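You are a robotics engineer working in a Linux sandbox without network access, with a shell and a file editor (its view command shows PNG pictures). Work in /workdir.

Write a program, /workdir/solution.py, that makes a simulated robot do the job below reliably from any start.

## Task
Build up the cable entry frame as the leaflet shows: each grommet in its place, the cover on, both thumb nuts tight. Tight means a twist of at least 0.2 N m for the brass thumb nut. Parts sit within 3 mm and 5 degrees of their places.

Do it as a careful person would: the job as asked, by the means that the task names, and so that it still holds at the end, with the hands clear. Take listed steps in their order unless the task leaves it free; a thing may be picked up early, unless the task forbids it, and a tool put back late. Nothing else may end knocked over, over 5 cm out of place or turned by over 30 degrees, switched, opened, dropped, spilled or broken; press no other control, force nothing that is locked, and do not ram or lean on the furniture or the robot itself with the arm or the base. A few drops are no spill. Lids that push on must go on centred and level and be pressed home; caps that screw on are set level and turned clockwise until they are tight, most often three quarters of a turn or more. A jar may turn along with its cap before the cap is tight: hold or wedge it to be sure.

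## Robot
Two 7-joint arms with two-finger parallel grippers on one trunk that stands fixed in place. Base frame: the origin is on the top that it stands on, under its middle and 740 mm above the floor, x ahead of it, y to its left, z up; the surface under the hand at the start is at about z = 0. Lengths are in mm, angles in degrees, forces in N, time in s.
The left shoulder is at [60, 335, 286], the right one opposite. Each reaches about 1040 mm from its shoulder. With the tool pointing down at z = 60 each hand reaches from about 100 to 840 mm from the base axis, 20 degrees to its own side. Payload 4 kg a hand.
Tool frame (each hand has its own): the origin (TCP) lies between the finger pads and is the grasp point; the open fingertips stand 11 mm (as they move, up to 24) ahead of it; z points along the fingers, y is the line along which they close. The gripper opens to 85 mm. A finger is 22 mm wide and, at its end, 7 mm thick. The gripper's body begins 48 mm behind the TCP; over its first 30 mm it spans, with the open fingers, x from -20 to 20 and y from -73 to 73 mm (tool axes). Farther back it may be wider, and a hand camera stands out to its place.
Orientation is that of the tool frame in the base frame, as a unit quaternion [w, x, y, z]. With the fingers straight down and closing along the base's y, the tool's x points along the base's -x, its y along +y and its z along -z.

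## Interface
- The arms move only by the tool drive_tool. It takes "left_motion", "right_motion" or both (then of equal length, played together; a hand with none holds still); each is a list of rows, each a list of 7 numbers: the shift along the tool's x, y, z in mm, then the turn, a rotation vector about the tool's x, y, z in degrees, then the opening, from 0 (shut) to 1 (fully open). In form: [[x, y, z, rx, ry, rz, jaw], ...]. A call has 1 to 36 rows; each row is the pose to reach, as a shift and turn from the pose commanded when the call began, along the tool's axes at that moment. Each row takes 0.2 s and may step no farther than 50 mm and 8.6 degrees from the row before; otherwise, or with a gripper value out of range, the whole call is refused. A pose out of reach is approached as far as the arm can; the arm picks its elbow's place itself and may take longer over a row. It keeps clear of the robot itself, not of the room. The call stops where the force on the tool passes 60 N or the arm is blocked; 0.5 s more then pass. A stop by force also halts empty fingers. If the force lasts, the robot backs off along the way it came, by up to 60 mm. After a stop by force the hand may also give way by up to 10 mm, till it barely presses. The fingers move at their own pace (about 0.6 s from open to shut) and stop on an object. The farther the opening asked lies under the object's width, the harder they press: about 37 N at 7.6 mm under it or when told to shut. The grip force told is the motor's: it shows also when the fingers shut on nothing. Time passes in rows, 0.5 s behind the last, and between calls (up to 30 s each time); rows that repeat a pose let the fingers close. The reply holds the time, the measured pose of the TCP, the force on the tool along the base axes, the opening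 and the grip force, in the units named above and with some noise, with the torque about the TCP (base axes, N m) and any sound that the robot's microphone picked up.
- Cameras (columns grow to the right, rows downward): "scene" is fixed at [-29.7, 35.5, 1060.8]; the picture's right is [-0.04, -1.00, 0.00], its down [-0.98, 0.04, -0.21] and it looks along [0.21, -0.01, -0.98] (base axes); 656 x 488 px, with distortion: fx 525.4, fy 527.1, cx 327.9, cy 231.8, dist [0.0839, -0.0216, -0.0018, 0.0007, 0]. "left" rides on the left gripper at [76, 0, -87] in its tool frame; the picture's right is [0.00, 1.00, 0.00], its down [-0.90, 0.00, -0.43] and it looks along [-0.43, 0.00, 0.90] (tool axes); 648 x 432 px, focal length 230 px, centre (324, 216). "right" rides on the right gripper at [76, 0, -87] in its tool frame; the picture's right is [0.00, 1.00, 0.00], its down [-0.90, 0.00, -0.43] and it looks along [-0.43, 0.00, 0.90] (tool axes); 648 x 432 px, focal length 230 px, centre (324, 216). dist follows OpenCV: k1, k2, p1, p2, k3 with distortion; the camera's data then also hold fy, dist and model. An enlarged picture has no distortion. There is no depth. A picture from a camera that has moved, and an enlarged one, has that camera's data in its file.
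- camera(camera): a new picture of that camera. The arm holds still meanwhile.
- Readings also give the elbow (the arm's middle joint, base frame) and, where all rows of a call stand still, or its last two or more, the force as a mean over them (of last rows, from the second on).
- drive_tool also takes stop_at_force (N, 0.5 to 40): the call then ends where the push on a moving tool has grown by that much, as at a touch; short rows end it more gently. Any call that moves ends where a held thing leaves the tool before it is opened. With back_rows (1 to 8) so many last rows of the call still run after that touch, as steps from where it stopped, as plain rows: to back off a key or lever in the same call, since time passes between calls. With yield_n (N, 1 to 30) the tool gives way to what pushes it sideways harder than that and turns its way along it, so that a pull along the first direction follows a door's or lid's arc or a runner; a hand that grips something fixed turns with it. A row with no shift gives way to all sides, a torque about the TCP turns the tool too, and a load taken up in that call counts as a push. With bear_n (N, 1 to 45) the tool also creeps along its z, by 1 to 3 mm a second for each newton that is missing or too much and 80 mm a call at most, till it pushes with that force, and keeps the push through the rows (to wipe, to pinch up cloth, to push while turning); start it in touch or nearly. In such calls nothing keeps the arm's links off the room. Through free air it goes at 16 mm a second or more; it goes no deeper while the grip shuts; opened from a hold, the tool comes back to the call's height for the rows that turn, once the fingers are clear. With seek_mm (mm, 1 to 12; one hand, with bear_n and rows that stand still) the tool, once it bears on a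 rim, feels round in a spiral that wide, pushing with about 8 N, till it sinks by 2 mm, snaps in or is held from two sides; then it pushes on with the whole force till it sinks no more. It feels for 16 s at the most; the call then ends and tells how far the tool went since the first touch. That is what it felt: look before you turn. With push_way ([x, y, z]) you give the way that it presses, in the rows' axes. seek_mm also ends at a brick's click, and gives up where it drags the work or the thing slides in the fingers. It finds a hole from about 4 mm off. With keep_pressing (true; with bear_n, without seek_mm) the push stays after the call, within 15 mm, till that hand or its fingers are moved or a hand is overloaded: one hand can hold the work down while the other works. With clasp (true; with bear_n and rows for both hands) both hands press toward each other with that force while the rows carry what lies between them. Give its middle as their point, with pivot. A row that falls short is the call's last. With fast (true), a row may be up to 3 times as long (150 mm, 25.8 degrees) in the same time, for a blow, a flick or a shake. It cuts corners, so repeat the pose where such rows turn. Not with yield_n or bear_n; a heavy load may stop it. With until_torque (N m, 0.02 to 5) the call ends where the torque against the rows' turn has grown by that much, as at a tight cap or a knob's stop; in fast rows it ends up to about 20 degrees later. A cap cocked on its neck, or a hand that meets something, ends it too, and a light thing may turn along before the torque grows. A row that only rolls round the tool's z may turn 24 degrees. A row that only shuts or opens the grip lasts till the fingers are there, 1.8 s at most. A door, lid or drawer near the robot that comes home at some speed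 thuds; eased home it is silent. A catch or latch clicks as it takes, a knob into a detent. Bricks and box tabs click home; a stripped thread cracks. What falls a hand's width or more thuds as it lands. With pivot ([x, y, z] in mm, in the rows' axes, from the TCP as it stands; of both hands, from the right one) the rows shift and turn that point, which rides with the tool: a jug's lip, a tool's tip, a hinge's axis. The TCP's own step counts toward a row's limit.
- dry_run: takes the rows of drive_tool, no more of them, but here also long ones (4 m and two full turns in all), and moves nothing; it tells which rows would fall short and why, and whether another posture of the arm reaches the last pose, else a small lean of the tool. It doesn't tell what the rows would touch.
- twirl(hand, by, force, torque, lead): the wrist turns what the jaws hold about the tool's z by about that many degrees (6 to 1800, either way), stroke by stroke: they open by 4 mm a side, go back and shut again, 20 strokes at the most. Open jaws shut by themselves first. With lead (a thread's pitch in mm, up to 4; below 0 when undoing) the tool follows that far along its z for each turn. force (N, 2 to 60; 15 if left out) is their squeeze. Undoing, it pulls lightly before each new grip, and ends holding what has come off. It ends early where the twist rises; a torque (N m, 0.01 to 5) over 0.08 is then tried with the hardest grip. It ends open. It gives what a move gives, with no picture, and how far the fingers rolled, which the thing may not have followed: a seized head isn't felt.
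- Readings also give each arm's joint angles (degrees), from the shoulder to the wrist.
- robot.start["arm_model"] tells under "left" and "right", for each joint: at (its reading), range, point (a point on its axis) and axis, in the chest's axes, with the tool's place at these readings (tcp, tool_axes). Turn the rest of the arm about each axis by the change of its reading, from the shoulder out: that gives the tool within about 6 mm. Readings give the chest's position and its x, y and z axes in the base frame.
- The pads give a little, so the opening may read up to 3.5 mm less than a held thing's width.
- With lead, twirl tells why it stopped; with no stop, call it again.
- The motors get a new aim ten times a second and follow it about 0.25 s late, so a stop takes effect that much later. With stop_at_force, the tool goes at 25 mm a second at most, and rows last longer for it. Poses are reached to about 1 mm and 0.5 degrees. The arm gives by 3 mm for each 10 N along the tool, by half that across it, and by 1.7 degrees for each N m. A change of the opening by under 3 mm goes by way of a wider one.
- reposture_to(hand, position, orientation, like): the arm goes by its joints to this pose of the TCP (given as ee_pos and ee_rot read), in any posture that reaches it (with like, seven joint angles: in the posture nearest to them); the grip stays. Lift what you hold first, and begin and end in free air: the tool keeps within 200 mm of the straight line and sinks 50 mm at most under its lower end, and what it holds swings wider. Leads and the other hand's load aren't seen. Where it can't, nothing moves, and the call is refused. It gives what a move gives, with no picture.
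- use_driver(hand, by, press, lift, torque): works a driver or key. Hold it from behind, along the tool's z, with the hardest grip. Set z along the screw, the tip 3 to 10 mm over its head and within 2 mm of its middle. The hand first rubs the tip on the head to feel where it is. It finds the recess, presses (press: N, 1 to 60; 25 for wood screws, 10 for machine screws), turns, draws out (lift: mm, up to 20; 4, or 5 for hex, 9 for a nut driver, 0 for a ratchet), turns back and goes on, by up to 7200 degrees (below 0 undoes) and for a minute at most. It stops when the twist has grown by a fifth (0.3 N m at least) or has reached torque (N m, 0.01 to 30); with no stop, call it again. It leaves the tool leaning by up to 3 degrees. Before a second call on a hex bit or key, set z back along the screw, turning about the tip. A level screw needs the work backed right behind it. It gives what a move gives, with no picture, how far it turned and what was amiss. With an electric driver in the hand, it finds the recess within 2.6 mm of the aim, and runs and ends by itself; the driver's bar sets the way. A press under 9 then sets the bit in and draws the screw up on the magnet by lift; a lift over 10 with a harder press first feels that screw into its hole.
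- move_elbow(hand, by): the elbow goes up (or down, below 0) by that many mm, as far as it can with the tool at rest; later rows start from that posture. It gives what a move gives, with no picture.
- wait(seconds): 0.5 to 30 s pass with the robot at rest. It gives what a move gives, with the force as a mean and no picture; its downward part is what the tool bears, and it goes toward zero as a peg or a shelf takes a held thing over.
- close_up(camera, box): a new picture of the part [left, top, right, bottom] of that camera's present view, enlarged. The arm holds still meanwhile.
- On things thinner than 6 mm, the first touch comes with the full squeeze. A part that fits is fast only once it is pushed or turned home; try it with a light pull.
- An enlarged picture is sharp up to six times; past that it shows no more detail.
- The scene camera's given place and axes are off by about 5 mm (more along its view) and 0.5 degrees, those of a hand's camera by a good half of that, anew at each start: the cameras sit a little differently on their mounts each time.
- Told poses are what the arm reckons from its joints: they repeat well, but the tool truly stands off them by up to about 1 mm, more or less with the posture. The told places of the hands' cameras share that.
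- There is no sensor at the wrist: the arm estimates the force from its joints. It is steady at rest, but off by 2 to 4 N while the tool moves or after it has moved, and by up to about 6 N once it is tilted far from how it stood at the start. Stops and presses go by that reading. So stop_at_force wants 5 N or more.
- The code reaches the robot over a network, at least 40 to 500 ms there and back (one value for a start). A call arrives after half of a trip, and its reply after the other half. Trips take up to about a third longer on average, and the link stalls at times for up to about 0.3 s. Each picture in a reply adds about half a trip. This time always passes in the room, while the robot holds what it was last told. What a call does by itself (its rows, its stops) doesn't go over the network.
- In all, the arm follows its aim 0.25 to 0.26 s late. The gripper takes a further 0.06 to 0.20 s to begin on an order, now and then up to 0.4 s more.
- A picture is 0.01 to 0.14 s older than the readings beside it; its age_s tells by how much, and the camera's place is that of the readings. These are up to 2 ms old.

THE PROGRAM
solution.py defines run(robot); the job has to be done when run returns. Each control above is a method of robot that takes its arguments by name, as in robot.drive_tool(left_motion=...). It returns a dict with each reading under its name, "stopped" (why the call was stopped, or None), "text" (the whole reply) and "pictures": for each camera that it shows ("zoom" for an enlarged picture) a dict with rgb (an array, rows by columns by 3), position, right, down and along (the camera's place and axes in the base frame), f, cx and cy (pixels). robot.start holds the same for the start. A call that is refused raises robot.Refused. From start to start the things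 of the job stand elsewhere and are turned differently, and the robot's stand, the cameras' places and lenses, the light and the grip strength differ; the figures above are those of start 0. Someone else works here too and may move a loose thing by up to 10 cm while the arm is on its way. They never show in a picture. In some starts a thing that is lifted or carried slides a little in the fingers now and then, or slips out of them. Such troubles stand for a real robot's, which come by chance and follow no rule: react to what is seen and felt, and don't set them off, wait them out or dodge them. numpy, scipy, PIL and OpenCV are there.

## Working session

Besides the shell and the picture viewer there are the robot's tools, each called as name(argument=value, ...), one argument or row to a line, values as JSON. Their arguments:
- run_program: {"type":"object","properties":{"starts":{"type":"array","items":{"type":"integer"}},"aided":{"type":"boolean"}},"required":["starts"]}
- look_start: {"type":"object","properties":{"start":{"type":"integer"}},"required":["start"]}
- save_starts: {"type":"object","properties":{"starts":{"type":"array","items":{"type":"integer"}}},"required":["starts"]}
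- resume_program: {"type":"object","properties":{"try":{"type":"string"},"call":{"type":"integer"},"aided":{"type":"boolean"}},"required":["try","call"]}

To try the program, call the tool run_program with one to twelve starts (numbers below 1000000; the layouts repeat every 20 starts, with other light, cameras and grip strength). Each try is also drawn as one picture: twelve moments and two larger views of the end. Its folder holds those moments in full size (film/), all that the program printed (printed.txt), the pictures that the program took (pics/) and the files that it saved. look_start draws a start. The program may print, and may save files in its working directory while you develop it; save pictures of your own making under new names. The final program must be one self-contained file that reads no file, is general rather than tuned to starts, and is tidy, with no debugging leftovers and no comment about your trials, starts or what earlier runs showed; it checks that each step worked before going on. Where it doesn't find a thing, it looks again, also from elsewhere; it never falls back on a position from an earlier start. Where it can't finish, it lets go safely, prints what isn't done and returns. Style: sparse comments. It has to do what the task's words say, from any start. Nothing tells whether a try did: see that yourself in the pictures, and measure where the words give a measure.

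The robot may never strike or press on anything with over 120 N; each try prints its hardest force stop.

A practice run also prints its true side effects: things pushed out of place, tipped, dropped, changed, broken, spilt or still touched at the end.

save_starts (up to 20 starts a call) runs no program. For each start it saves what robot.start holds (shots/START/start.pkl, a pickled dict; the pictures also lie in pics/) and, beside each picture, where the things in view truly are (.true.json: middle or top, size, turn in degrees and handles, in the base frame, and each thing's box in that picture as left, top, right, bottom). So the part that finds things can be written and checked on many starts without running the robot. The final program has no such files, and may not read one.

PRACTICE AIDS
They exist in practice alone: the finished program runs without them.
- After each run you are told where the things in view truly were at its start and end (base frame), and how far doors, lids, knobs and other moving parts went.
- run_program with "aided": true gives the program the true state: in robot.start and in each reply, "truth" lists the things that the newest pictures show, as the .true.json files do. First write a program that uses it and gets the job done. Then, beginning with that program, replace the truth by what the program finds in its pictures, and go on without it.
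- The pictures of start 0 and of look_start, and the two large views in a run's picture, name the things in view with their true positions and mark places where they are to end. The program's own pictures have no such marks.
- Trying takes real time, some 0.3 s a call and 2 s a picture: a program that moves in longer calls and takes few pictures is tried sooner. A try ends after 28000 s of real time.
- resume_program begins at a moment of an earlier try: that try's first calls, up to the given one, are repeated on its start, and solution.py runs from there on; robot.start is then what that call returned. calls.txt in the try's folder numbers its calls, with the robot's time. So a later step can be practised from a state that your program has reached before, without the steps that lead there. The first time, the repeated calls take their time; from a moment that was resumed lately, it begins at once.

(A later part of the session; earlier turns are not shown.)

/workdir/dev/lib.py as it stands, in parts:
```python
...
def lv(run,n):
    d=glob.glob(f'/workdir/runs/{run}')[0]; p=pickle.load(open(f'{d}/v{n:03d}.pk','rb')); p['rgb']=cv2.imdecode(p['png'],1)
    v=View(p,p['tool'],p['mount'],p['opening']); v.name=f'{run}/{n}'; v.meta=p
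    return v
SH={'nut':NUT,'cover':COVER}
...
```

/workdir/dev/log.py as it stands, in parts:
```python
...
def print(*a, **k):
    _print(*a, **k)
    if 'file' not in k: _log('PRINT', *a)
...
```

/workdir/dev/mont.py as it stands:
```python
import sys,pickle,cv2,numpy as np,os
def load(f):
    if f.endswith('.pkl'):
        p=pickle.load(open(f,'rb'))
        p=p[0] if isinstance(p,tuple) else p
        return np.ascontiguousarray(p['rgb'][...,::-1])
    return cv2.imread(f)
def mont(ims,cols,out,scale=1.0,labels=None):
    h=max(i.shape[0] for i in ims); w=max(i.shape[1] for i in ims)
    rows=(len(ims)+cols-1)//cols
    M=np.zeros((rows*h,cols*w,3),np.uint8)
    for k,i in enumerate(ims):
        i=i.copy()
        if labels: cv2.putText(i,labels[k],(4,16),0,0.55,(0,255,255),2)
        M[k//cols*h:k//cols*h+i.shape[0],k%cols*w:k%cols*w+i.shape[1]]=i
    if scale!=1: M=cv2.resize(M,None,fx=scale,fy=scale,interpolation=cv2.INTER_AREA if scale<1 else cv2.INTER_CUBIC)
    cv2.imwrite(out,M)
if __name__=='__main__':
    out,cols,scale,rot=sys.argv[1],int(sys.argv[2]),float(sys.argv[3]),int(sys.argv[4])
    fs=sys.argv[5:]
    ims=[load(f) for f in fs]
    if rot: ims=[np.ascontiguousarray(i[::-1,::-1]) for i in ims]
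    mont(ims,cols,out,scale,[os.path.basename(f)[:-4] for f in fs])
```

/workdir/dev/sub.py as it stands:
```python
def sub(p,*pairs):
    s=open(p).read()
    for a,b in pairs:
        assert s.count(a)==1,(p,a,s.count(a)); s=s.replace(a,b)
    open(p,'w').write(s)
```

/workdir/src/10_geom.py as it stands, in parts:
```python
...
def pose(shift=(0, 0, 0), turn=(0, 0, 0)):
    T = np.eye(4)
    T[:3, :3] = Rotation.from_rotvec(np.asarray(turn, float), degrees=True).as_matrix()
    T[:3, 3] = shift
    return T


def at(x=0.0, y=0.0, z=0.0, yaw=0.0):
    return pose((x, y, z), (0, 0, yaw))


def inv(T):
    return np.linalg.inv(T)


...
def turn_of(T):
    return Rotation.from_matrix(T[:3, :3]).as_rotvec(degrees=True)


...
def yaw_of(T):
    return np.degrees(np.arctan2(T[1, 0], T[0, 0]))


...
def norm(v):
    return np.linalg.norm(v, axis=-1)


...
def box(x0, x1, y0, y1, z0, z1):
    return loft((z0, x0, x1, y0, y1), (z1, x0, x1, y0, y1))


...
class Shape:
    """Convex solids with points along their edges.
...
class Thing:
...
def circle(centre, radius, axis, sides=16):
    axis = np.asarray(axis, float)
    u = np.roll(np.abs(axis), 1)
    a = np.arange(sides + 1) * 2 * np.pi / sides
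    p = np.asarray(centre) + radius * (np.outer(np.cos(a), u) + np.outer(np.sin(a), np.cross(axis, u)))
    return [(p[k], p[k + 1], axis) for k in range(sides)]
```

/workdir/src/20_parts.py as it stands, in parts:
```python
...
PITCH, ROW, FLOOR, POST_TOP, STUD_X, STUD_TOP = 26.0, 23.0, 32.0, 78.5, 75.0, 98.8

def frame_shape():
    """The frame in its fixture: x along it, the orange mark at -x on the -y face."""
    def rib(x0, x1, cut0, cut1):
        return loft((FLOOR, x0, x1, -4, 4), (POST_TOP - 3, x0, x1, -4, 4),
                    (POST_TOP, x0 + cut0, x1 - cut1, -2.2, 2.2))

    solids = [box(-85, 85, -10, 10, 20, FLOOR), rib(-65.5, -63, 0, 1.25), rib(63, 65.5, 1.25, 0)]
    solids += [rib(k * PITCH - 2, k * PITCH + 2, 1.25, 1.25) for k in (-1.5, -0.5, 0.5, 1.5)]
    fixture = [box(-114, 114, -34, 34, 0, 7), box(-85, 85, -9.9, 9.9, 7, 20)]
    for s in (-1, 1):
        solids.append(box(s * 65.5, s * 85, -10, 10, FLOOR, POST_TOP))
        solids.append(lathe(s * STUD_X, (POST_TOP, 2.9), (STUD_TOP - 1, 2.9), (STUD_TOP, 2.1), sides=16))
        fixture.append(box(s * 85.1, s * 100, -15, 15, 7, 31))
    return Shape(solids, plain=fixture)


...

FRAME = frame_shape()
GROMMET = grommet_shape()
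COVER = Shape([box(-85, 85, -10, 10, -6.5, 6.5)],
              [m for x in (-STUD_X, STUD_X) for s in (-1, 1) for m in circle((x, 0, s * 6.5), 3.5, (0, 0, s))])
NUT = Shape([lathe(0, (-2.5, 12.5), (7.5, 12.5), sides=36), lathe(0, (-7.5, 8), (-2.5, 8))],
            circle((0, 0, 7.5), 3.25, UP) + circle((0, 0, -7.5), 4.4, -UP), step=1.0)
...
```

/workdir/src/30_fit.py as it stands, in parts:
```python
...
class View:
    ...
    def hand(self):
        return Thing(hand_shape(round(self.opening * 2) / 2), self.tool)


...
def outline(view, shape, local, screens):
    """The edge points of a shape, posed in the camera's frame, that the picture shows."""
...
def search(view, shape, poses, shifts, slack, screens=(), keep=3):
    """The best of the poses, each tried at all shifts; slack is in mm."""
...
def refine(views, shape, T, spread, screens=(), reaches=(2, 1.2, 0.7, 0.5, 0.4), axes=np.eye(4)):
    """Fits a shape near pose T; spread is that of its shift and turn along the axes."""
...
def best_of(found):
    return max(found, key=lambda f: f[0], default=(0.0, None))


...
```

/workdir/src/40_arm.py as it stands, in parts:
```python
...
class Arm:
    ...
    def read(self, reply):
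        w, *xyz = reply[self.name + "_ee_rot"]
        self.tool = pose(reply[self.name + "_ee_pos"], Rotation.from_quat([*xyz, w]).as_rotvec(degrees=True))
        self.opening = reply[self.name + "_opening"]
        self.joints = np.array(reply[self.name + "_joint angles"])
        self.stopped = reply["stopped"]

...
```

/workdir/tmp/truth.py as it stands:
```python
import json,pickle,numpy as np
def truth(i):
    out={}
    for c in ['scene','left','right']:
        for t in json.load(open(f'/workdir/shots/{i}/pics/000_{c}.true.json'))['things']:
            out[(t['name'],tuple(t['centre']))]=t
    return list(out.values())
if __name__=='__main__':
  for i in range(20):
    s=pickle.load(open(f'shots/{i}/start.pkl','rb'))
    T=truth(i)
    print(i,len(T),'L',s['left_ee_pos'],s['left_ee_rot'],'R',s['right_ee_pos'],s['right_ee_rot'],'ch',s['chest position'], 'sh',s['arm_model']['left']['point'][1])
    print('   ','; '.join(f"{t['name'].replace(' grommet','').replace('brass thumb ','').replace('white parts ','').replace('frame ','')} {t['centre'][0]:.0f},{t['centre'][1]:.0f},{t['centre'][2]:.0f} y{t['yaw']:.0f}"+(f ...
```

```bash
cd /workdir && cat > tmp/g6.py <<'E'
exec(open('dev/lib.py').read())
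def drw(v,t,screens,sc=1):
    im=cv2.resize(np.ascontiguousarray(v.rgb[...,::-1]),None,fx=sc,fy=sc,interpolation=cv2.INTER_CUBIC)
    i,uv,n,size,s=outline(v,t.shape,inv(v.camera)@t.pose,screens)
    for u in uv: cv2.circle(im,tuple(np.round(((u+.5)*sc-.5)*16).astype(int).tolist()),16,(255,0,255),-1,cv2.LINE_AA,4)
    return np.ascontiguousarray(im[::-1,::-1])
def screens_of(v,F):
    m=v.meta; sc=[Thing(SH.get(k,GROMMET),F@T) for k,T in m['fitted']]+[v.hand()]
    if m['load']: sc.append(Thing(SH.get(m['load'][0],GROMMET),v.tool@m['load'][1]))
    return sc
if __name__=='__main__':
  ims=[]
  for n in (80,93):
    v=lv('020_start65',n)
    for F in (at(310,-60,0,-90),at(308.1,-63,.2,-89.6)):
        sc=screens_of(v,F)
        s,t=refine([v],FRAME,F,(1.2,1.2,.6,.1,.1,.15),sc); print(n,s,t.place,v.meta['frame'][:3,3],yaw_of(v.meta['frame']))
        ims.append(drw(v,t,sc))
  mont(ims,2,'tmp/a.png')
E
python tmp/g6.py; grep -e 'measure_frame' runs/020_start65/log.txt | sed 's/  */ /g' | cut -c1-70 | sed -n 8,40p | awk '{printf "%s %s %s %s %s| ",$1,$6,$7,$8,$9}'
```

```text
80 0.7133454106476838 [309.87 -60.11   0.02] [308.51 -58.96   0.11] -89.6458523146143
80 0.7409085799118688 [308.17 -63.34   0.22] [308.51 -58.96   0.11] -89.6458523146143
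93 0.8499142164064466 [309.77 -60.19  -0.01] [307.39 -63.01   0.2 ] -89.61026471214315
93 0.3561048042339726 [308.09 -63.37   0.2 ] [307.39 -63.01   0.2 ] -89.61026471214315
205.6 [308.7 -58.9 -0.2] yaw-89.5| 237.9 [308.7 -59.2 -0.1] yaw-89.5| 248.5 [309.1 -59.6 0.1] yaw-89.5| 267.0 [309.3 -59.6 0.1] yaw-89.5| 277.1 [309.1 -59.6 0.2] yaw-89.6| 296.5 [309.8 -59.6 0. ]| 306.8 [309.8 -59.7 0.3] yaw-89.7| 328.1 [309.5 -59.5 0.3] yaw-89.8| 338.1 [309.5 -59.4 0.4] yaw-89.8| 471.3 [309.1 -59.3 0.2] yaw-89.8| 482.1 [309.3 -59.2 0.2] yaw-89.8| 530.5 [308.9 -59.1 -0. ]| 540.8 [309. -59.1 0. ]| 639.1 [309.5 -59.7 0. ]| 649.6 [309.2 -60. 0.1] yaw-89.7| 729.6 [308.5 -59. 0.1] yaw-89.6| 756.4 [308.1 -63. 0.2] yaw-89.6| 784.6 [307.7 -62.8 0.2] yaw-89.6| 817.0 [307.4 -63. 0.2] yaw-89.6| 907.2 [307.4 -63. 0.2] yaw-89.6| 1000.4 [308.3 -63.2 0.3] yaw-89.6| 1071.5 [309.5 -59.5 0.2] yaw-89.8| 1087.9 [310.2 -62.3 0.2] yaw-89.8| 1266.3 [309.9 -62.4 0.2] yaw-89.7| 1387.1 [309.8 -59.1 0. ]| 1403.8 [308.6 -61.8 0. ]| 1586.9 [308.6 -61.3 0. ]| 
```

View /workdir/tmp/a.png

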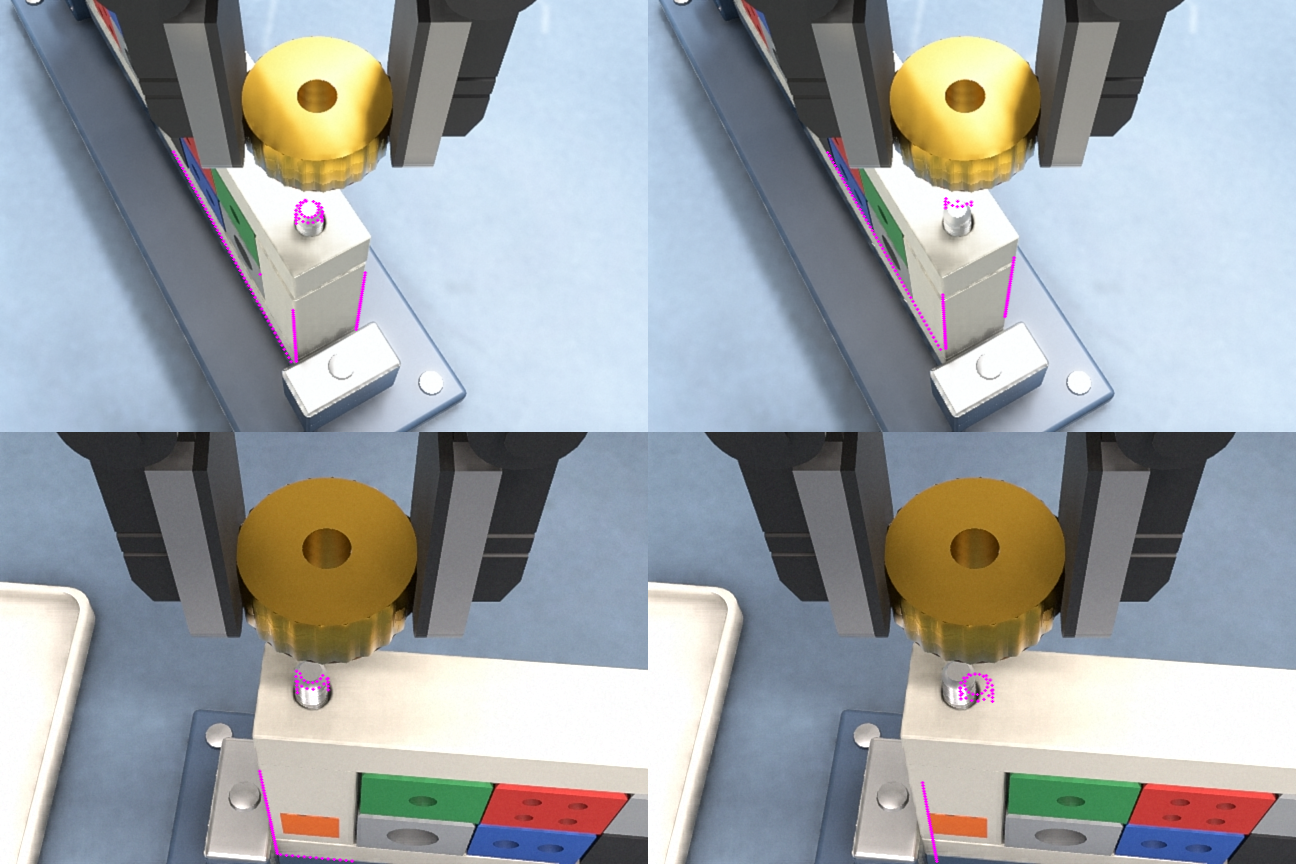

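```bash
cd /workdir && python - <<'E'
exec(open('dev/sub.py').read())
sub('src/20_parts.py',
('''def frame_shape():
    """The frame in its fixture: x along it, the orange mark at -x on the -y face."""''','''def frame_shape(*more):
    """The frame in its fixture: x along it, the orange mark at -x on the -y face."""'''),
("    return Shape(solids, plain=fixture)","    return Shape([*solids, *more], plain=fixture)"),
("FRAME = frame_shape()\n","FRAME = frame_shape()\nCOVERED_FRAME = frame_shape(box(-85, 85, -10, 10, POST_TOP, POST_TOP + 13))\n"))
E
cat > tmp/g7.py <<'E'
exec(open('tmp/g6.py').read().split("if __name__")[0])
import re
exec(open('tmp/d2.py').read().split("\nif __name__")[0]) if 0 else None
def cases(d):
    last=None
    for l in open(d+'/log.txt'):
        if re.search(r' look \d',l): last=int(l.split('look')[1].split()[0])
        if '= measure_frame' in l: yield last,np.array(l.split('[')[1].split(']')[0].split(),float)
for d in sorted(sum([glob.glob('runs/'+p) for p in sys.argv[1:]],[])):
    run=d.split('/')[-1]; hist=[]; out=[]; C=list(cases(d))
    med=np.median([c[1] for c in C[:24]],axis=0); true=np.array([round(med[0]/10)*10,round(med[1]/10)*10,0])
    for n,old in C:
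        v=lv(run,n); m=v.meta
        if not hist: hist.append(m['frame'])
        if not any(k=='cover' for k,_ in m['fitted']):
            hist.append(lv(run,n+1).meta['frame']); continue
        if len(out)>9: break
        A=np.median(hist,axis=0); A=pose(A[:3,3],turn_of(A))
        sc=[Thing(SH.get(k,GROMMET),A@T) for k,T in m['fitted'] if k!='cover']
        if m['load']: sc.append(Thing(SH.get(m['load'][0],GROMMET),v.tool@m['load'][1]))
        else: sc+=[Thing(NUT,A@at(x,0,99)) for x in (-75,75)]
        f=[refine([v],COVERED_FRAME,A@at(x),(1.2,1.2,.6,.1,.1,.15),sc) for x in (0,-2,2)]
        s,t=best_of((s-.03*norm(t.place-A[:3,3])**2,t) for s,t in f)
        s2,t2=refine([v],FRAME,t.pose,(.6,.6,.3,.1,.1,.1),sc+[Thing(COVER,t.pose@at(z=85))],(1,.7,.5,.4))
        out.append('%s%d old%s new%s %.2f pol%s %.2f'%('L' if m['load'] else ' ',n,(old-true)[:2].round(1),(t.place-true)[:2].round(1),s,(t2.place-true)[:2].round(1),s2))
    print(run,true,(A[:3,3]-true).round(1)); print('\n'.join('   '+o for o in out))
E
python tmp/g7.py '020_start6[0235]' '013_start2[49]' '013_start3[12]'
```

```text
013_start24 [310  90   0] [ 0.1 -0.7  0.7]
   L87 old[0.3 0.2] new[ 0.1 -0.9] 0.75 pol[ 0. -1.] 0.84
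   L97 old[ 0.2 -0.2] new[-0.1 -0.2] 0.56 pol[-0.1 -0.1] 0.54
   L98 old[0.1 0. ] new[ 0.1 -2. ] 0.52 pol[ 0.1 -2. ] 0.79
013_start29 [260  40   0] [-1.  -0.1  0.5]
   L67 old[-1.1 -0.3] new[-1.1  0.2] 0.55 pol[-1.1  0.3] 0.66
   L77 old[ 0.2 -0.7] new[-0.3 -0.3] 0.55 pol[ 0.3 -0.7] 0.62
   L78 old[ 0.1 -0.6] new[-0.4 -0.9] 0.54 pol[ 0.1 -0.6] 0.61
   L79 old[ 0.2 -1. ] new[-0.4 -0.3] 0.58 pol[ 0.2 -0.1] 0.47
013_start31 [310 190   0] [ 0.3 -0.1  0.4]
   L59 old[-0.2  0. ] new[0.3 0.4] 0.67 pol[0.2 0.4] 0.52
   L69 old[ 0.6 -0.6] new[ 0.8 -0.6] 0.73 pol[ 0.5 -0.6] 0.67
   L70 old[ 0.4 -0.6] new[ 0.5 -0.5] 0.76 pol[ 0.3 -0.6] 0.65
   L73 old[ 0.3 -0.6] new[ 0.4 -0.6] 0.75 pol[ 0.2 -0.6] 0.65
   L74 old[ 0.5 -0.7] new[ 0.5 -0.6] 0.75 pol[ 0.3 -0.7] 0.64
   L75 old[ 0.5 -0.7] new[ 0.6 -0.6] 0.75 pol[ 0.4 -0.7] 0.62
013_start32 [260  40   0] [0.2 0.3 0.4]
   L52 old[0.2 0.4] new[ 0.3 -0.6] 0.55 pol[ 0.3 -0.6] 0.76
    53 old[0.2 0.4] new[0.8 0.3] 0.95 pol[0.8 0.3] 0.00
   L55 old[0.  0.5] new[0.6 0.5] 0.67 pol[0.1 0.5] 0.93
    56 old[0.5 0.7] new[0.4 0.7] 0.76 pol[0.3 0.7] 1.00
020_start60 [310  90   0] [-0.5  0.5  0.1]
    75 old[-0.4 -0.1] new[-0.3  0.3] 0.97 pol[-0.2  0.1] 0.96
    76 old[-0.7 -0.5] new[-1.   0.1] 0.79 pol[-0.8  0. ] 0.61
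    77 old[-0.9 -0.5] new[-1.1 -0.7] 0.93 pol[-1.  -0.6] 0.87
    87 old[-0.9 -0.1] new[-0.9 -0.3] 0.87 pol[-0.8 -0.3] 0.89
    88 old[-0.9  0.3] new[-1.1 -0.1] 0.86 pol[-0.8  0.1] 0.99
    89 old[-0.8  0.8] new[-1.1  0.4] 0.76 pol[-1.   0.5] 0.72
020_start62 [310  90   0] [ 0.3 -0.2 -0.1]
   L78 old[ 0.7 -0.9] new[ 0.7 -0.3] 0.83 pol[ 0.7 -0.5] 0.76
    79 old[ 0.3 -0.5] new[ 0.6 -0.1] 0.89 pol[ 0.4 -0.2] 0.89
   L90 old[ 0.2 -0.1] new[0.3 0.2] 0.92 pol[0.3 0.1] 0.83
    91 old[0.  0.1] new[0.1 0.3] 0.99 pol[0.1 0.2] 1.00
020_start63 [310 -10   0] [0.8 0.3 0.4]
    90 old[0.3 0.8] new[0.2 1. ] 0.87 pol[0.2 1.1] 0.79
    91 old[0.9 1.2] new[0.1 0.1] 0.60 pol[0.2 0.1] 0.25
    92 old[0.6 1.1] new[-0.3  0. ] 0.87 pol[-0.3  0.1] 0.67
    103 old[0.3 0.5] new[0.1 0.7] 0.82 pol[0.2 0.7] 0.68
    104 old[1.2 0.1] new[0.6 0.2] 0.75 pol[1.3 0.2] 0.87
    105 old[ 0.3 -0.4] new[-0.2 -0. ] 0.65 pol[ 0.3 -0.3] 0.75
020_start65 [310 -60   0] [-0.7  0.8  0. ]
    78 old[-1.5  1. ] new[-1.5  0.8] 0.81 pol[-1.5  0.8] 0.71
   L80 old[-1.9 -3. ] new[0.1 0.2] 0.60 pol[0.1 0.3] 0.81
   L81 old[-2.3 -2.8] new[-0.3  0.4] 0.56 pol[-0.3  0.4] 0.76
   L82 old[-2.6 -3. ] new[-0.4 -0.5] 0.64 pol[-0.3 -0.4] 0.75
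   L93 old[-2.6 -3. ] new[-0.5  0. ] 0.78 pol[-0.2 -0.1] 0.61
    102 old[-1.7 -3.2] new[-1.4  2. ] 0.75 pol[-1.4  2. ] 0.68
    112 old[-0.5  0.5] new[-0.3  0.5] 0.92 pol[-0.3  0.3] 0.92
    113 old[ 0.2 -2.3] new[-0.2  0.8] 0.48 pol[0.4 0.8] 0.53
    114 old[-0.1 -2.4] new[-0.8  0.9] 0.54 pol[-0.1  0.9] 0.74
    126 old[-0.2  0.9] new[-0.3  0.6] 0.93 pol[-0.3  0.4] 0.90
```

```bash
cd /workdir; cat build.sh; wc -l src/*; cat src/00_head* src/10_geom* src/20_parts* src/30_fit*
```

```text
#!/bin/sh
cd /workdir; cat src/*.py "$@" > solution.py; python -m pyflakes solution.py 2>/dev/null; python -c "import ast;ast.parse(open('solution.py').read())"
   16 src/00_head.py
  176 src/10_geom.py
  100 src/20_parts.py
  196 src/30_fit.py
  281 src/35_find.py
  182 src/40_arm.py
  243 src/50_plan.py
  466 src/60_job.py
 1660 total
"""Builds up the cable entry frame as its leaflet shows.

Lengths are in mm, angles in degrees; a pose is a 4 x 4 matrix in the base frame.
"""
import heapq
import itertools
from collections import Counter
from contextlib import suppress
from dataclasses import dataclass
from functools import lru_cache

import cv2
import numpy as np
from scipy import ndimage
from scipy.spatial.transform import Rotation


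# ---------------------------------------------------------------- poses and shapes

UP = np.array([0.0, 0.0, 1.0])


def pose(shift=(0, 0, 0), turn=(0, 0, 0)):
    T = np.eye(4)
    T[:3, :3] = Rotation.from_rotvec(np.asarray(turn, float), degrees=True).as_matrix()
    T[:3, 3] = shift
    return T


def at(x=0.0, y=0.0, z=0.0, yaw=0.0):
    return pose((x, y, z), (0, 0, yaw))


def inv(T):
    return np.linalg.inv(T)


def apply(T, points):
    return np.asarray(points, float) @ T[:3, :3].T + T[:3, 3]


def turn_of(T):
    return Rotation.from_matrix(T[:3, :3]).as_rotvec(degrees=True)


def angle_between(A, B):
    return np.degrees(np.arccos(min(1.0, max(-1.0, ((A[:3, :3] * B[:3, :3]).sum() - 1) / 2))))


def yaw_of(T):
    return np.degrees(np.arctan2(T[1, 0], T[0, 0]))


def tilt_of(T):
    return np.degrees(np.arccos(min(1.0, abs(T[2, 2]))))


def norm(v):
    return np.linalg.norm(v, axis=-1)


def unit(v):
    return v / np.maximum(norm(v), 1e-9)[..., None]


def wrap(angle, period=360.0):
    return (angle + period / 2) % period - period / 2


class Solid:
    """A convex body through level rings of corners, lowest ring first."""

    def __init__(self, rings):
        v = np.asarray(rings, float)
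        nxt = np.roll(v, -1, axis=1)
        sides = unit(np.cross(nxt[:-1] - v[:-1] + nxt[1:] - v[1:], v[1:] - v[:-1]))
        cap = np.tile([0.0, 0.0, 1.0], (1, v.shape[1], 1))
        below, above = np.concatenate([-cap, sides]), np.concatenate([sides, cap])
        level = np.stack([v, nxt, below, above], axis=2)
        upright = np.stack([v[:-1], v[1:], sides, np.roll(sides, 1, axis=1)], axis=2)
        self.edges = np.concatenate([level.reshape(-1, 4, 3), upright.reshape(-1, 4, 3)])
        self.corners = v.reshape(-1, 3)
        normals = np.concatenate([sides.reshape(-1, 3), [[0, 0, -1], [0, 0, 1]]])
        self.normals = np.unique(normals.round(6), axis=0)
        self.offsets = (self.corners @ self.normals.T).max(axis=0)


def loft(*levels):
    """Levels are (z, x0, x1, y0, y1)."""
    rings = []
    for z, *span in sorted(levels):
        (x0, x1), (y0, y1) = sorted(span[:2]), sorted(span[2:])
        rings.append([(x0, y0, z), (x1, y0, z), (x1, y1, z), (x0, y1, z)])
    return Solid(rings)


def box(x0, x1, y0, y1, z0, z1):
    return loft((z0, x0, x1, y0, y1), (z1, x0, x1, y0, y1))


def lathe(x, *levels, sides=24):
    """Levels are (z, radius)."""
    a = np.arange(sides) * 2 * np.pi / sides
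    return Solid([np.c_[x + r * np.cos(a), r * np.sin(a), np.full(sides, z)] for z, r in levels])


class Shape:
    """Convex solids with points along their edges.

    Marks are drawn lines (ends, face normal); plain solids have no edges to look for.
    """

    def __init__(self, solids, marks=(), step=1.5, plain=()):
        bodies = [*solids, *plain]
        self.corners, self.normals, self.offsets = (np.concatenate([getattr(s, key) for s in bodies])
                                                    for key in ("corners", "normals", "offsets"))
        self.first = np.cumsum([0] + [len(s.offsets) for s in bodies[:-1]])
        self.low, self.high = self.corners.min(axis=0), self.corners.max(axis=0)
        drawn = np.reshape([(a, b, n, n) for a, b, n in marks], (-1, 4, 3))
        edges = np.concatenate([s.edges for s in solids] + [drawn])
        counts = np.maximum(1, np.round(norm(edges[:, 1] - edges[:, 0]) / step)).astype(int)
        index = np.repeat(np.arange(len(counts)), counts)
        share = np.concatenate([(np.arange(n) + 0.5) / n for n in counts])
        a, b, n1, n2 = edges[index].transpose(1, 0, 2)
        self.points, self.tangents, self.faces = a + (b - a) * share[:, None], unit(b - a), (n1, n2)
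        is_mark = index >= len(counts) - len(drawn)
        self.crease = ((n1 * n2).sum(axis=1) < 0.88) | is_mark
        beside = [self.distance(self.points + 0.1 * d) < 0 for d in (n1 - n2, n2 - n1, n1 + n2)]
        self.real = is_mark | ~(beside[0] | beside[1]) | (beside[2] & (beside[0] != beside[1]))
        cores = [s.corners.mean(axis=0) for s in bodies]
        self.skin = np.concatenate([self.corners, cores, self.points[::max(1, round(4 / step))]])

    def distance(self, points):
        return np.maximum.reduceat(points @ self.normals.T - self.offsets, self.first, axis=-1).min(axis=-1)

    def gap(self, points, most):
        """The least distance of the points from the shape, if it is under most."""
        near = points[((points > self.low - most) & (points < self.high + most)).all(axis=1)]
        return self.distance(near).min(initial=most)

    def hides(self, eye, points, skin=0.05):
        start = self.normals @ eye - self.offsets + skin
        rate = (points - eye) @ self.normals.T
        t = -start / np.where(np.abs(rate) < 1e-9, 1e-9, rate)
        enter = np.maximum.reduceat(np.where(rate <= -1e-9, t, 0), self.first, axis=1)
        leave = np.minimum.reduceat(np.where(rate > -1e-9, t, 1), self.first, axis=1)
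        return (np.maximum(enter, 0) < np.minimum(leave, 1)).any(axis=1)

    def seen_from(self, eye):
        front = [((eye - self.points) * n).sum(axis=1) > 0 for n in self.faces]
        i = np.flatnonzero(self.real & ((front[0] != front[1]) | (front[0] & self.crease)))
        return i[~self.hides(eye, self.points[i])]


@dataclass(eq=False)
class Thing:
    shape: Shape
    pose: np.ndarray
    kind: str = ""
    support: float = 1.0

    @property
    def place(self):
        return self.pose[:3, 3]

    @property
    def corners(self):
        return apply(self.pose, self.shape.corners)

    def to(self, T):
        return Thing(self.shape, T, self.kind, self.support)

    def hides(self, eye, points):
        back = inv(self.pose)
        return self.shape.hides(apply(back, eye), apply(back, points), -1.0)

    def gap(self, other, most=30.0):
        T = inv(self.pose) @ other.pose
        corners = apply(T, other.shape.corners)
        if (corners.min(axis=0) > self.shape.high + most).any() or (corners.max(axis=0) < self.shape.low - most).any():
            return most
        most = self.shape.gap(apply(T, other.shape.skin), most)
        return other.shape.gap(apply(inv(T), self.shape.skin), max(most, 0.0)) if most > 0 else most


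def circle(centre, radius, axis, sides=16):
    axis = np.asarray(axis, float)
    u = np.roll(np.abs(axis), 1)
    a = np.arange(sides + 1) * 2 * np.pi / sides
    p = np.asarray(centre) + radius * (np.outer(np.cos(a), u) + np.outer(np.sin(a), np.cross(axis, u)))
    return [(p[k], p[k + 1], axis) for k in range(sides)]


# ---------------------------------------------------------------- what the things look like

PITCH, ROW, FLOOR, POST_TOP, STUD_X, STUD_TOP = 26.0, 23.0, 32.0, 78.5, 75.0, 98.8


def frame_shape(*more):
    """The frame in its fixture: x along it, the orange mark at -x on the -y face."""
    def rib(x0, x1, cut0, cut1):
        return loft((FLOOR, x0, x1, -4, 4), (POST_TOP - 3, x0, x1, -4, 4),
                    (POST_TOP, x0 + cut0, x1 - cut1, -2.2, 2.2))

    solids = [box(-85, 85, -10, 10, 20, FLOOR), rib(-65.5, -63, 0, 1.25), rib(63, 65.5, 1.25, 0)]
    solids += [rib(k * PITCH - 2, k * PITCH + 2, 1.25, 1.25) for k in (-1.5, -0.5, 0.5, 1.5)]
    fixture = [box(-114, 114, -34, 34, 0, 7), box(-85, 85, -9.9, 9.9, 7, 20)]
    for s in (-1, 1):
        solids.append(box(s * 65.5, s * 85, -10, 10, FLOOR, POST_TOP))
        solids.append(lathe(s * STUD_X, (POST_TOP, 2.9), (STUD_TOP - 1, 2.9), (STUD_TOP, 2.1), sides=16))
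        fixture.append(box(s * 85.1, s * 100, -15, 15, 7, 31))
    return Shape([*solids, *more], plain=fixture)


def grommet_shape():
    def block(x, y0, y1, cut):
        return loft(*[(z, -x + 1.2 * k, x - 1.2 * k, y0 + cut * k, y1 - cut * k)
                      for z, k in ((-11.5, 1), (-10.3, 0), (10.3, 0), (11.5, 1))])

    return Shape([block(12.55, 4.4, 10, 1.2), block(12.55, -10, -4.4, 1.2), block(10.7, -7, 7, 0)], step=1.0)


FRAME = frame_shape()
COVERED_FRAME = frame_shape(box(-85, 85, -10, 10, POST_TOP, POST_TOP + 13))
GROMMET = grommet_shape()
COVER = Shape([box(-85, 85, -10, 10, -6.5, 6.5)],
              [m for x in (-STUD_X, STUD_X) for s in (-1, 1) for m in circle((x, 0, s * 6.5), 3.5, (0, 0, s))])
NUT = Shape([lathe(0, (-2.5, 12.5), (7.5, 12.5), sides=36), lathe(0, (-7.5, 8), (-2.5, 8))],
            circle((0, 0, 7.5), 3.25, UP) + circle((0, 0, -7.5), 4.4, -UP), step=1.0)

TRAY = Shape([box(-85, 85, s * 67, s * 70, 0, 11) for s in (-1, 1)]
             + [box(s * 82, s * 85, -70, 70, 0, 11) for s in (-1, 1)], step=3.0, plain=[box(-82, 82, -67, 67, 0, 4)])
LEAFLET = Shape([loft((2, -210, 210, -95.5, 40), (265, -210, 210, 44.3, 48))], step=4.0,
                plain=[loft((0, -208, 208, 0, 96.5), (262, -208, 208, 44.3, 48))])
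SHEET = pose((0, -96.5, 0), (62, 0, 0))
ARM_BASE = Shape([lathe(0, (0, 50), (340, 50), sides=12)], step=8.0)
TRUNK = Shape([lathe(0, (0, 52), (400, 52), sides=12)], step=8.0)
WALL = Shape([box(0, 100, -900, 900, 0, 700)], step=50.0)

RESTS = {GROMMET: [(pose(), 180), (pose(turn=(90, 0, 0)), 180), (pose(turn=(0, 90, 0)), 180)],
         NUT: [(pose(), 0), (pose(turn=(180, 0, 0)), 0), (pose(turn=(90, 0, 0)), 360)],
         COVER: [(pose(), 180), (pose(turn=(90, 0, 0)), 180)]}
STRAY_TURNS = {GROMMET: (range(-90, 90, 18), range(-45, 46, 15)), NUT: (range(0, 180, 45), range(-40, 41, 20)),
               COVER: (range(-21, 22, 3), range(-12, 13, 6))}

# Hues are log red less log green, and log green less log blue: of grey against the bench, of colours against grey.
NEUTRAL = np.array([0.105, 0.1])
TINTS = {"red": (0.9, 0.06), "green": (-0.62, 0.43), "blue": (-0.33, -0.46), "nut": (0.2, 0.82)}

# The drawing of the finished frame on the sheet, and the tones of its inks against the paper.
DRAWN_CELLS = np.array([(-68.6 + 20.1 * c, 60.8 + 18 * r - 2.55 * c, 0) for r in range(2) for c in range(5)])
DRAWN_MARK = (-86.0, 64.0, 0)
INKS = {"grey": (-0.76, -0.74, -0.72), "black": (-1.25, -1.23, -1.19), "blue": (-1.24, -1.06, -0.67),
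        "red": (-0.57, -1.21, -1.2), "green": (-1.23, -0.82, -1.09), "mark": (-0.45, -0.91, -1.15)}


def tip_depth(opening):
    """How far the fingertips stand ahead of the TCP."""
    return np.sqrt(57.2 ** 2 - (opening / 2 - 5.45) ** 2) - 32.85


def pad_solids(opening):
    tip = tip_depth(opening)
    levels = [(tip - 37.35, 10.9)] + [(tip - 4.9 + 4.9 * np.sin(a), 6 + 4.9 * np.cos(a))
                                      for a in np.linspace(0, np.pi / 2, 5)]
    return [loft(*[(z, -x, x, s * (opening / 2 + 0.1), s * (opening / 2 + 6.7)) for z, x in levels])
            for s in (-1, 1)]


def pads_shape(opening):
    tip, y = tip_depth(opening), opening / 2 + 1.6
    seams = [((10.9, s * y, tip - 37.35), (10.9, s * y, tip - 4.9), (1, 0, 0)) for s in (-1, 1)]
    backs = [box(-7.5, 7.5, s * (y + 5.2), s * (y + 12), tip - 45, tip - 7) for s in (-1, 1)]
    return Shape(pad_solids(opening), seams, step=1.0, plain=backs)


@lru_cache(None)
def hand_shape(opening):
    tip, y = tip_depth(opening), opening / 2
    solids = pad_solids(opening)
    for s in (-1, 1):
        solids.append(box(-8, 8, s * (y + 6), s * (y + 14), tip - 40, tip - 7))
        solids.append(loft((tip - 37.5, -13, 13, s * (y + 1), s * (y + 16)),
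                           (tip - 49, -17, 17, s * (y + 0.5), s * (y + 35)), (-90, -20, 20, s * 5, s * 72)))
    solids += [box(-20, 20, -25, 25, -90, -50), lathe(0, (-200, 39), (-85, 39), sides=12),
               lathe(0, (-360, 52), (-200, 48), sides=12), box(-56, -30, -22, 22, -126, -82),
               box(38, 82, -50, 50, -185, -140)]
    return Shape(solids, step=6.0)


LENS = Shape([box(38, 100, -20, 20, -130, -82)], step=6.0)


# ---------------------------------------------------------------- fitting shapes to pictures

class View:
    """A picture from a hand's camera, with the tool's pose and opening at that time."""

    def __init__(self, picture, tool, mount, opening):
        self.rgb = picture["rgb"]
        self.f = picture["f"]
        self.centre = np.array([picture["cx"], picture["cy"]]) - 0.5
        self.tool, self.mount, self.opening = tool, mount, opening
        self.tone = cv2.GaussianBlur(np.log(self.rgb.astype(np.float32) + 25), (0, 0), 0.8)

    @property
    def camera(self):
        return self.tool @ self.mount

    def pixels(self, local):
        return self.centre + self.f * local[..., :2] / np.maximum(local[..., 2:], 1.0)

    def project(self, points):
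        return self.pixels(apply(inv(self.camera), points))

    def inside(self, uv, margin=2):
        size = np.array(self.rgb.shape[1::-1])
        return ((uv >= margin) & (uv <= size - 1 - margin)).all(axis=-1)

    def on_level(self, uv, z):
        uv = np.asarray(uv, float)
        ray = np.concatenate([(uv - self.centre) / self.f, np.ones(uv.shape[:-1] + (1,))], axis=-1)
        ray, eye = ray @ self.camera[:3, :3].T, self.camera[:3, 3]
        return eye + ray * ((z - eye[2]) / np.minimum(ray[..., 2], -1e-6))[..., None]

    def free(self, points, screens=()):
        """Which of these points are in the picture and hidden by none of the screens."""
        ok = self.inside(self.project(points))
        for thing in screens:
            ok[ok] = ~thing.hides(self.camera[:3, 3], points[ok])
        return ok

    def shows(self, thing, screens):
        return self.free(apply(thing.pose, thing.shape.skin), screens).mean() > 0.25

    def screens(self, things, points, margin=12.0):
        """Those of the things, and the hand, that may hide something near the points."""
        uv = self.project(points)
        edge = margin * self.f / norm(points - self.camera[:3, 3]).min()
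        boxes = [(t, self.project(t.corners)) for t in [*things, self.hand()]]
        return [t for t, box in boxes
                if (box.max(axis=0) > uv.min(axis=0) - edge).all() and (box.min(axis=0) < uv.max(axis=0) + edge).all()]

    def hand(self):
        return Thing(hand_shape(round(self.opening * 2) / 2), self.tool)


def sample(image, uv):
    flat = np.asarray(uv, np.float32).reshape(-1, 2)
    rows = np.concatenate([flat, np.zeros((-len(flat) % 512, 2), np.float32)]).reshape(-1, 512, 2)
    got = cv2.remap(image, rows, None, cv2.INTER_LINEAR, borderMode=cv2.BORDER_REPLICATE)
    return got.reshape((-1,) + image.shape[2:])[:len(flat)].reshape(np.shape(uv)[:-1] + image.shape[2:])


def outline(view, shape, local, screens):
    """The edge points of a shape, posed in the camera's frame, that the picture shows."""
    i = shape.seen_from(inv(local)[:3, 3])
    i = i[view.free(apply(view.camera @ local, shape.points[i]), screens)]
    p = apply(local, shape.points[i])
    uv = view.pixels(p)
    along = view.pixels(p + 0.1 * shape.tangents[i] @ local[:3, :3].T) - uv
    size = norm(along) / 0.1 * p[:, 2] / view.f
    keep = size > 0.2
    along = unit(along[keep])
    return i[keep], uv[keep], along[:, ::-1] * [-1, 1], np.minimum(size[keep], 1), view.f / p[keep, 2]


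def nearest_edges(view, uv, normals, reach):
    """Offset (px) and strength of the picture's edge that best continues each model edge."""
    steps = np.arange(-np.ceil(reach) - 2, np.ceil(reach) + 3)
    line = uv[:, None] + steps[:, None] * normals[:, None]
    along = (normals[:, ::-1] * [1, -1])[:, None]
    tone = np.mean([sample(view.tone, line + k * along) for k in (-3, -1.5, 0, 1.5, 3)], axis=0)
    slope = norm(tone[:, 2:] - tone[:, :-2]) / 2
    left, mid, right = slope[:, :-2], slope[:, 1:-1], slope[:, 2:]
    merit = np.sqrt(mid) * (mid >= left) * (mid >= right) * np.exp(-1.5 * (steps[2:-2] / reach) ** 2)
    best = np.arange(len(uv)), merit.argmax(axis=1)
    bend = np.minimum(left[best] - 2 * mid[best] + right[best], -1e-9)
    offset = steps[2:-2][best[1]] + np.clip((left[best] - right[best]) / (2 * bend), -0.5, 0.5)
    return offset, mid[best] * (merit[best] > 0)


def fit(terms, spread, reaches=(3, 2, 1.2, 0.7, 0.5, 0.4)):
    """Finds the numbers x, each about 0 +- spread, that lay model edges on the pictures' edges.

    terms(x) lists (view, shape, its pose in the camera's frame, screens).
    Returns x and the share of the model's edges that the pictures bear out.
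    """
    spread = np.asarray(spread, float)
    x, support = np.zeros(len(spread)), 0.0
    for reach in reaches:
        found = []
        for view, shape, local, screens in terms(x):
            i, uv, normals, size, scale = outline(view, shape, local, screens)
            if len(i) == 0:
                found.append((shape.points[i], uv, normals, size, size, size + 1))
                continue
            offset, strength = nearest_edges(view, uv, normals, max(2.0, reach * np.median(scale)))
            trust = np.clip((strength - 0.012) / 0.03, 0, 1)
            found.append((shape.points[i], uv + offset[:, None] * normals, normals, size, trust, scale))
        size, trust, scale = (np.concatenate([f[k] for f in found]) for k in (3, 4, 5))
        if len(size) < 8:
            return x, 0.0

        def misfit(y):
            return np.concatenate([((view.pixels(apply(local, f[0])) - f[1]) * f[2]).sum(axis=1)
                                   for (view, _, local, _), f in zip(terms(y), found)]) / scale

        error = misfit(x)
        slopes = np.stack([(misfit(x + 0.01 * e) - error) / 0.01 for e in np.eye(len(x))], axis=1)
        width, step = np.maximum(0.35 * reach, 0.6 / scale), np.zeros(len(x))
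        for _ in range(5):
            weight = size * trust / (1 + ((error + slopes @ step) / width) ** 2) ** 2 / (3 * width) ** 2
            step = -np.linalg.solve(slopes.T @ (slopes * weight[:, None]) + np.diag(spread ** -2),
                                    slopes.T @ (weight * error) + x / spread ** 2)
        x = x + step
        close = np.abs(error + slopes @ step) < np.maximum(0.3, 1.0 / scale)
        support = (size * np.minimum(1, 3 * trust) * close).sum() / size.sum()
    return x, support


@lru_cache(4)
def edge_maps(view, slack):
    """For eight directions, how strong an edge lies within slack px of each pixel."""
    dx, dy = (cv2.Sobel(view.tone, cv2.CV_32F, *d, scale=0.125) for d in ((1, 0), (0, 1)))
    xx, yy, xy = (dx * dx).sum(axis=2), (dy * dy).sum(axis=2), (dx * dy).sum(axis=2)
    direction = np.arctan2(2 * xy, xx - yy) / 2
    size = np.sqrt(xx + yy)
    floor = 1.5 * np.median(size)
    strength = np.maximum(size - floor, 0) / (size + floor + 0.02)
    disc = cv2.getStructuringElement(cv2.MORPH_ELLIPSE, (2 * int(slack) + 1,) * 2)
    maps = [cv2.dilate((strength * np.cos(direction - k * np.pi / 8) ** 12).astype(np.float32), disc)
            for k in range(8)]
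    return np.stack([cv2.GaussianBlur(m, (0, 0), max(0.5, slack / 2)) for m in maps])


def search(view, shape, poses, shifts, slack, screens=(), keep=3):
    """The best of the poses, each tried at all shifts; slack is in mm."""
    back = inv(view.camera)
    maps = edge_maps(view, round(2 * slack * view.f / max(40, (back @ poses[0])[2, 3])) / 2)
    limit = np.array(view.rgb.shape[1::-1]) - 1
    ranked = []
    for T in poses:
        i, _, normals, size, _ = outline(view, shape, back @ T, screens)
        if len(i) < 20:
            continue
        few = slice(None, None, len(i) // 200 + 1)
        bins = np.round(np.arctan2(normals[few, 1], normals[few, 0]) * 8 / np.pi).astype(int) % 8
        uv = view.pixels(apply(back @ T, shape.points[i[few]]) + (shifts @ back[:3, :3].T)[:, None])
        uv = np.clip(np.round(uv), 0, limit).astype(int)
        score = maps[bins, uv[..., 1], uv[..., 0]] @ size[few] / size[few].sum()
        ranked.append((score.max(), pose(shifts[score.argmax()]) @ T))
    return [T for _, T in sorted(ranked, key=lambda r: -r[0])[:keep]]


def grid(x, y, z=0.0, step=1.0):
    axes = [np.arange(-int(r / step), int(r / step) + 1) * step for r in (x, y, z)]
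    return np.stack(np.meshgrid(*axes), axis=-1).reshape(-1, 3).astype(float)


def refine(views, shape, T, spread, screens=(), reaches=(2, 1.2, 0.7, 0.5, 0.4), axes=np.eye(4)):
    """Fits a shape near pose T; spread is that of its shift and turn along the axes."""
    def moved(x):
        return pose(T[:3, 3] + axes[:3, :3] @ x[:3], axes[:3, :3] @ x[3:]) @ pose(-T[:3, 3]) @ T

    shown = [(v, inv(v.camera), v.screens(screens, apply(T, shape.corners))) for v in views]
    x, support = fit(lambda x: [(v, shape, back @ moved(x), near) for v, back, near in shown], spread, reaches)
    return support, Thing(shape, moved(x))


def best_of(found):
    return max(found, key=lambda f: f[0], default=(0.0, None))


def find_mount(views):
    """Where the camera truly sits on the hand, from pictures of the finger pads."""
    view, pads = views[0], [pads_shape(v.opening) for v in views]
    found = []
    for depth in range(-9, 10, 3):
        start = view.tool @ pose(depth * view.mount[:3, 2])
        across = grid(9, 9, step=0.75) @ view.camera[:3, :3].T
        for T in search(view, pads[0], [start], across, 0.6):
            rough = inv(T) @ view.camera
            x, support = fit(lambda x: [(v, s, inv(rough @ pose(x[:3], x[3:])), ()) for v, s in zip(views, pads)],
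                             (3, 3, 3, 0.3, 0.3, 0.3), (1.5, 1, 0.6, 0.4, 0.3, 0.3))
            found.append((support, rough @ pose(x[:3], x[3:])))
    return best_of(found)
```

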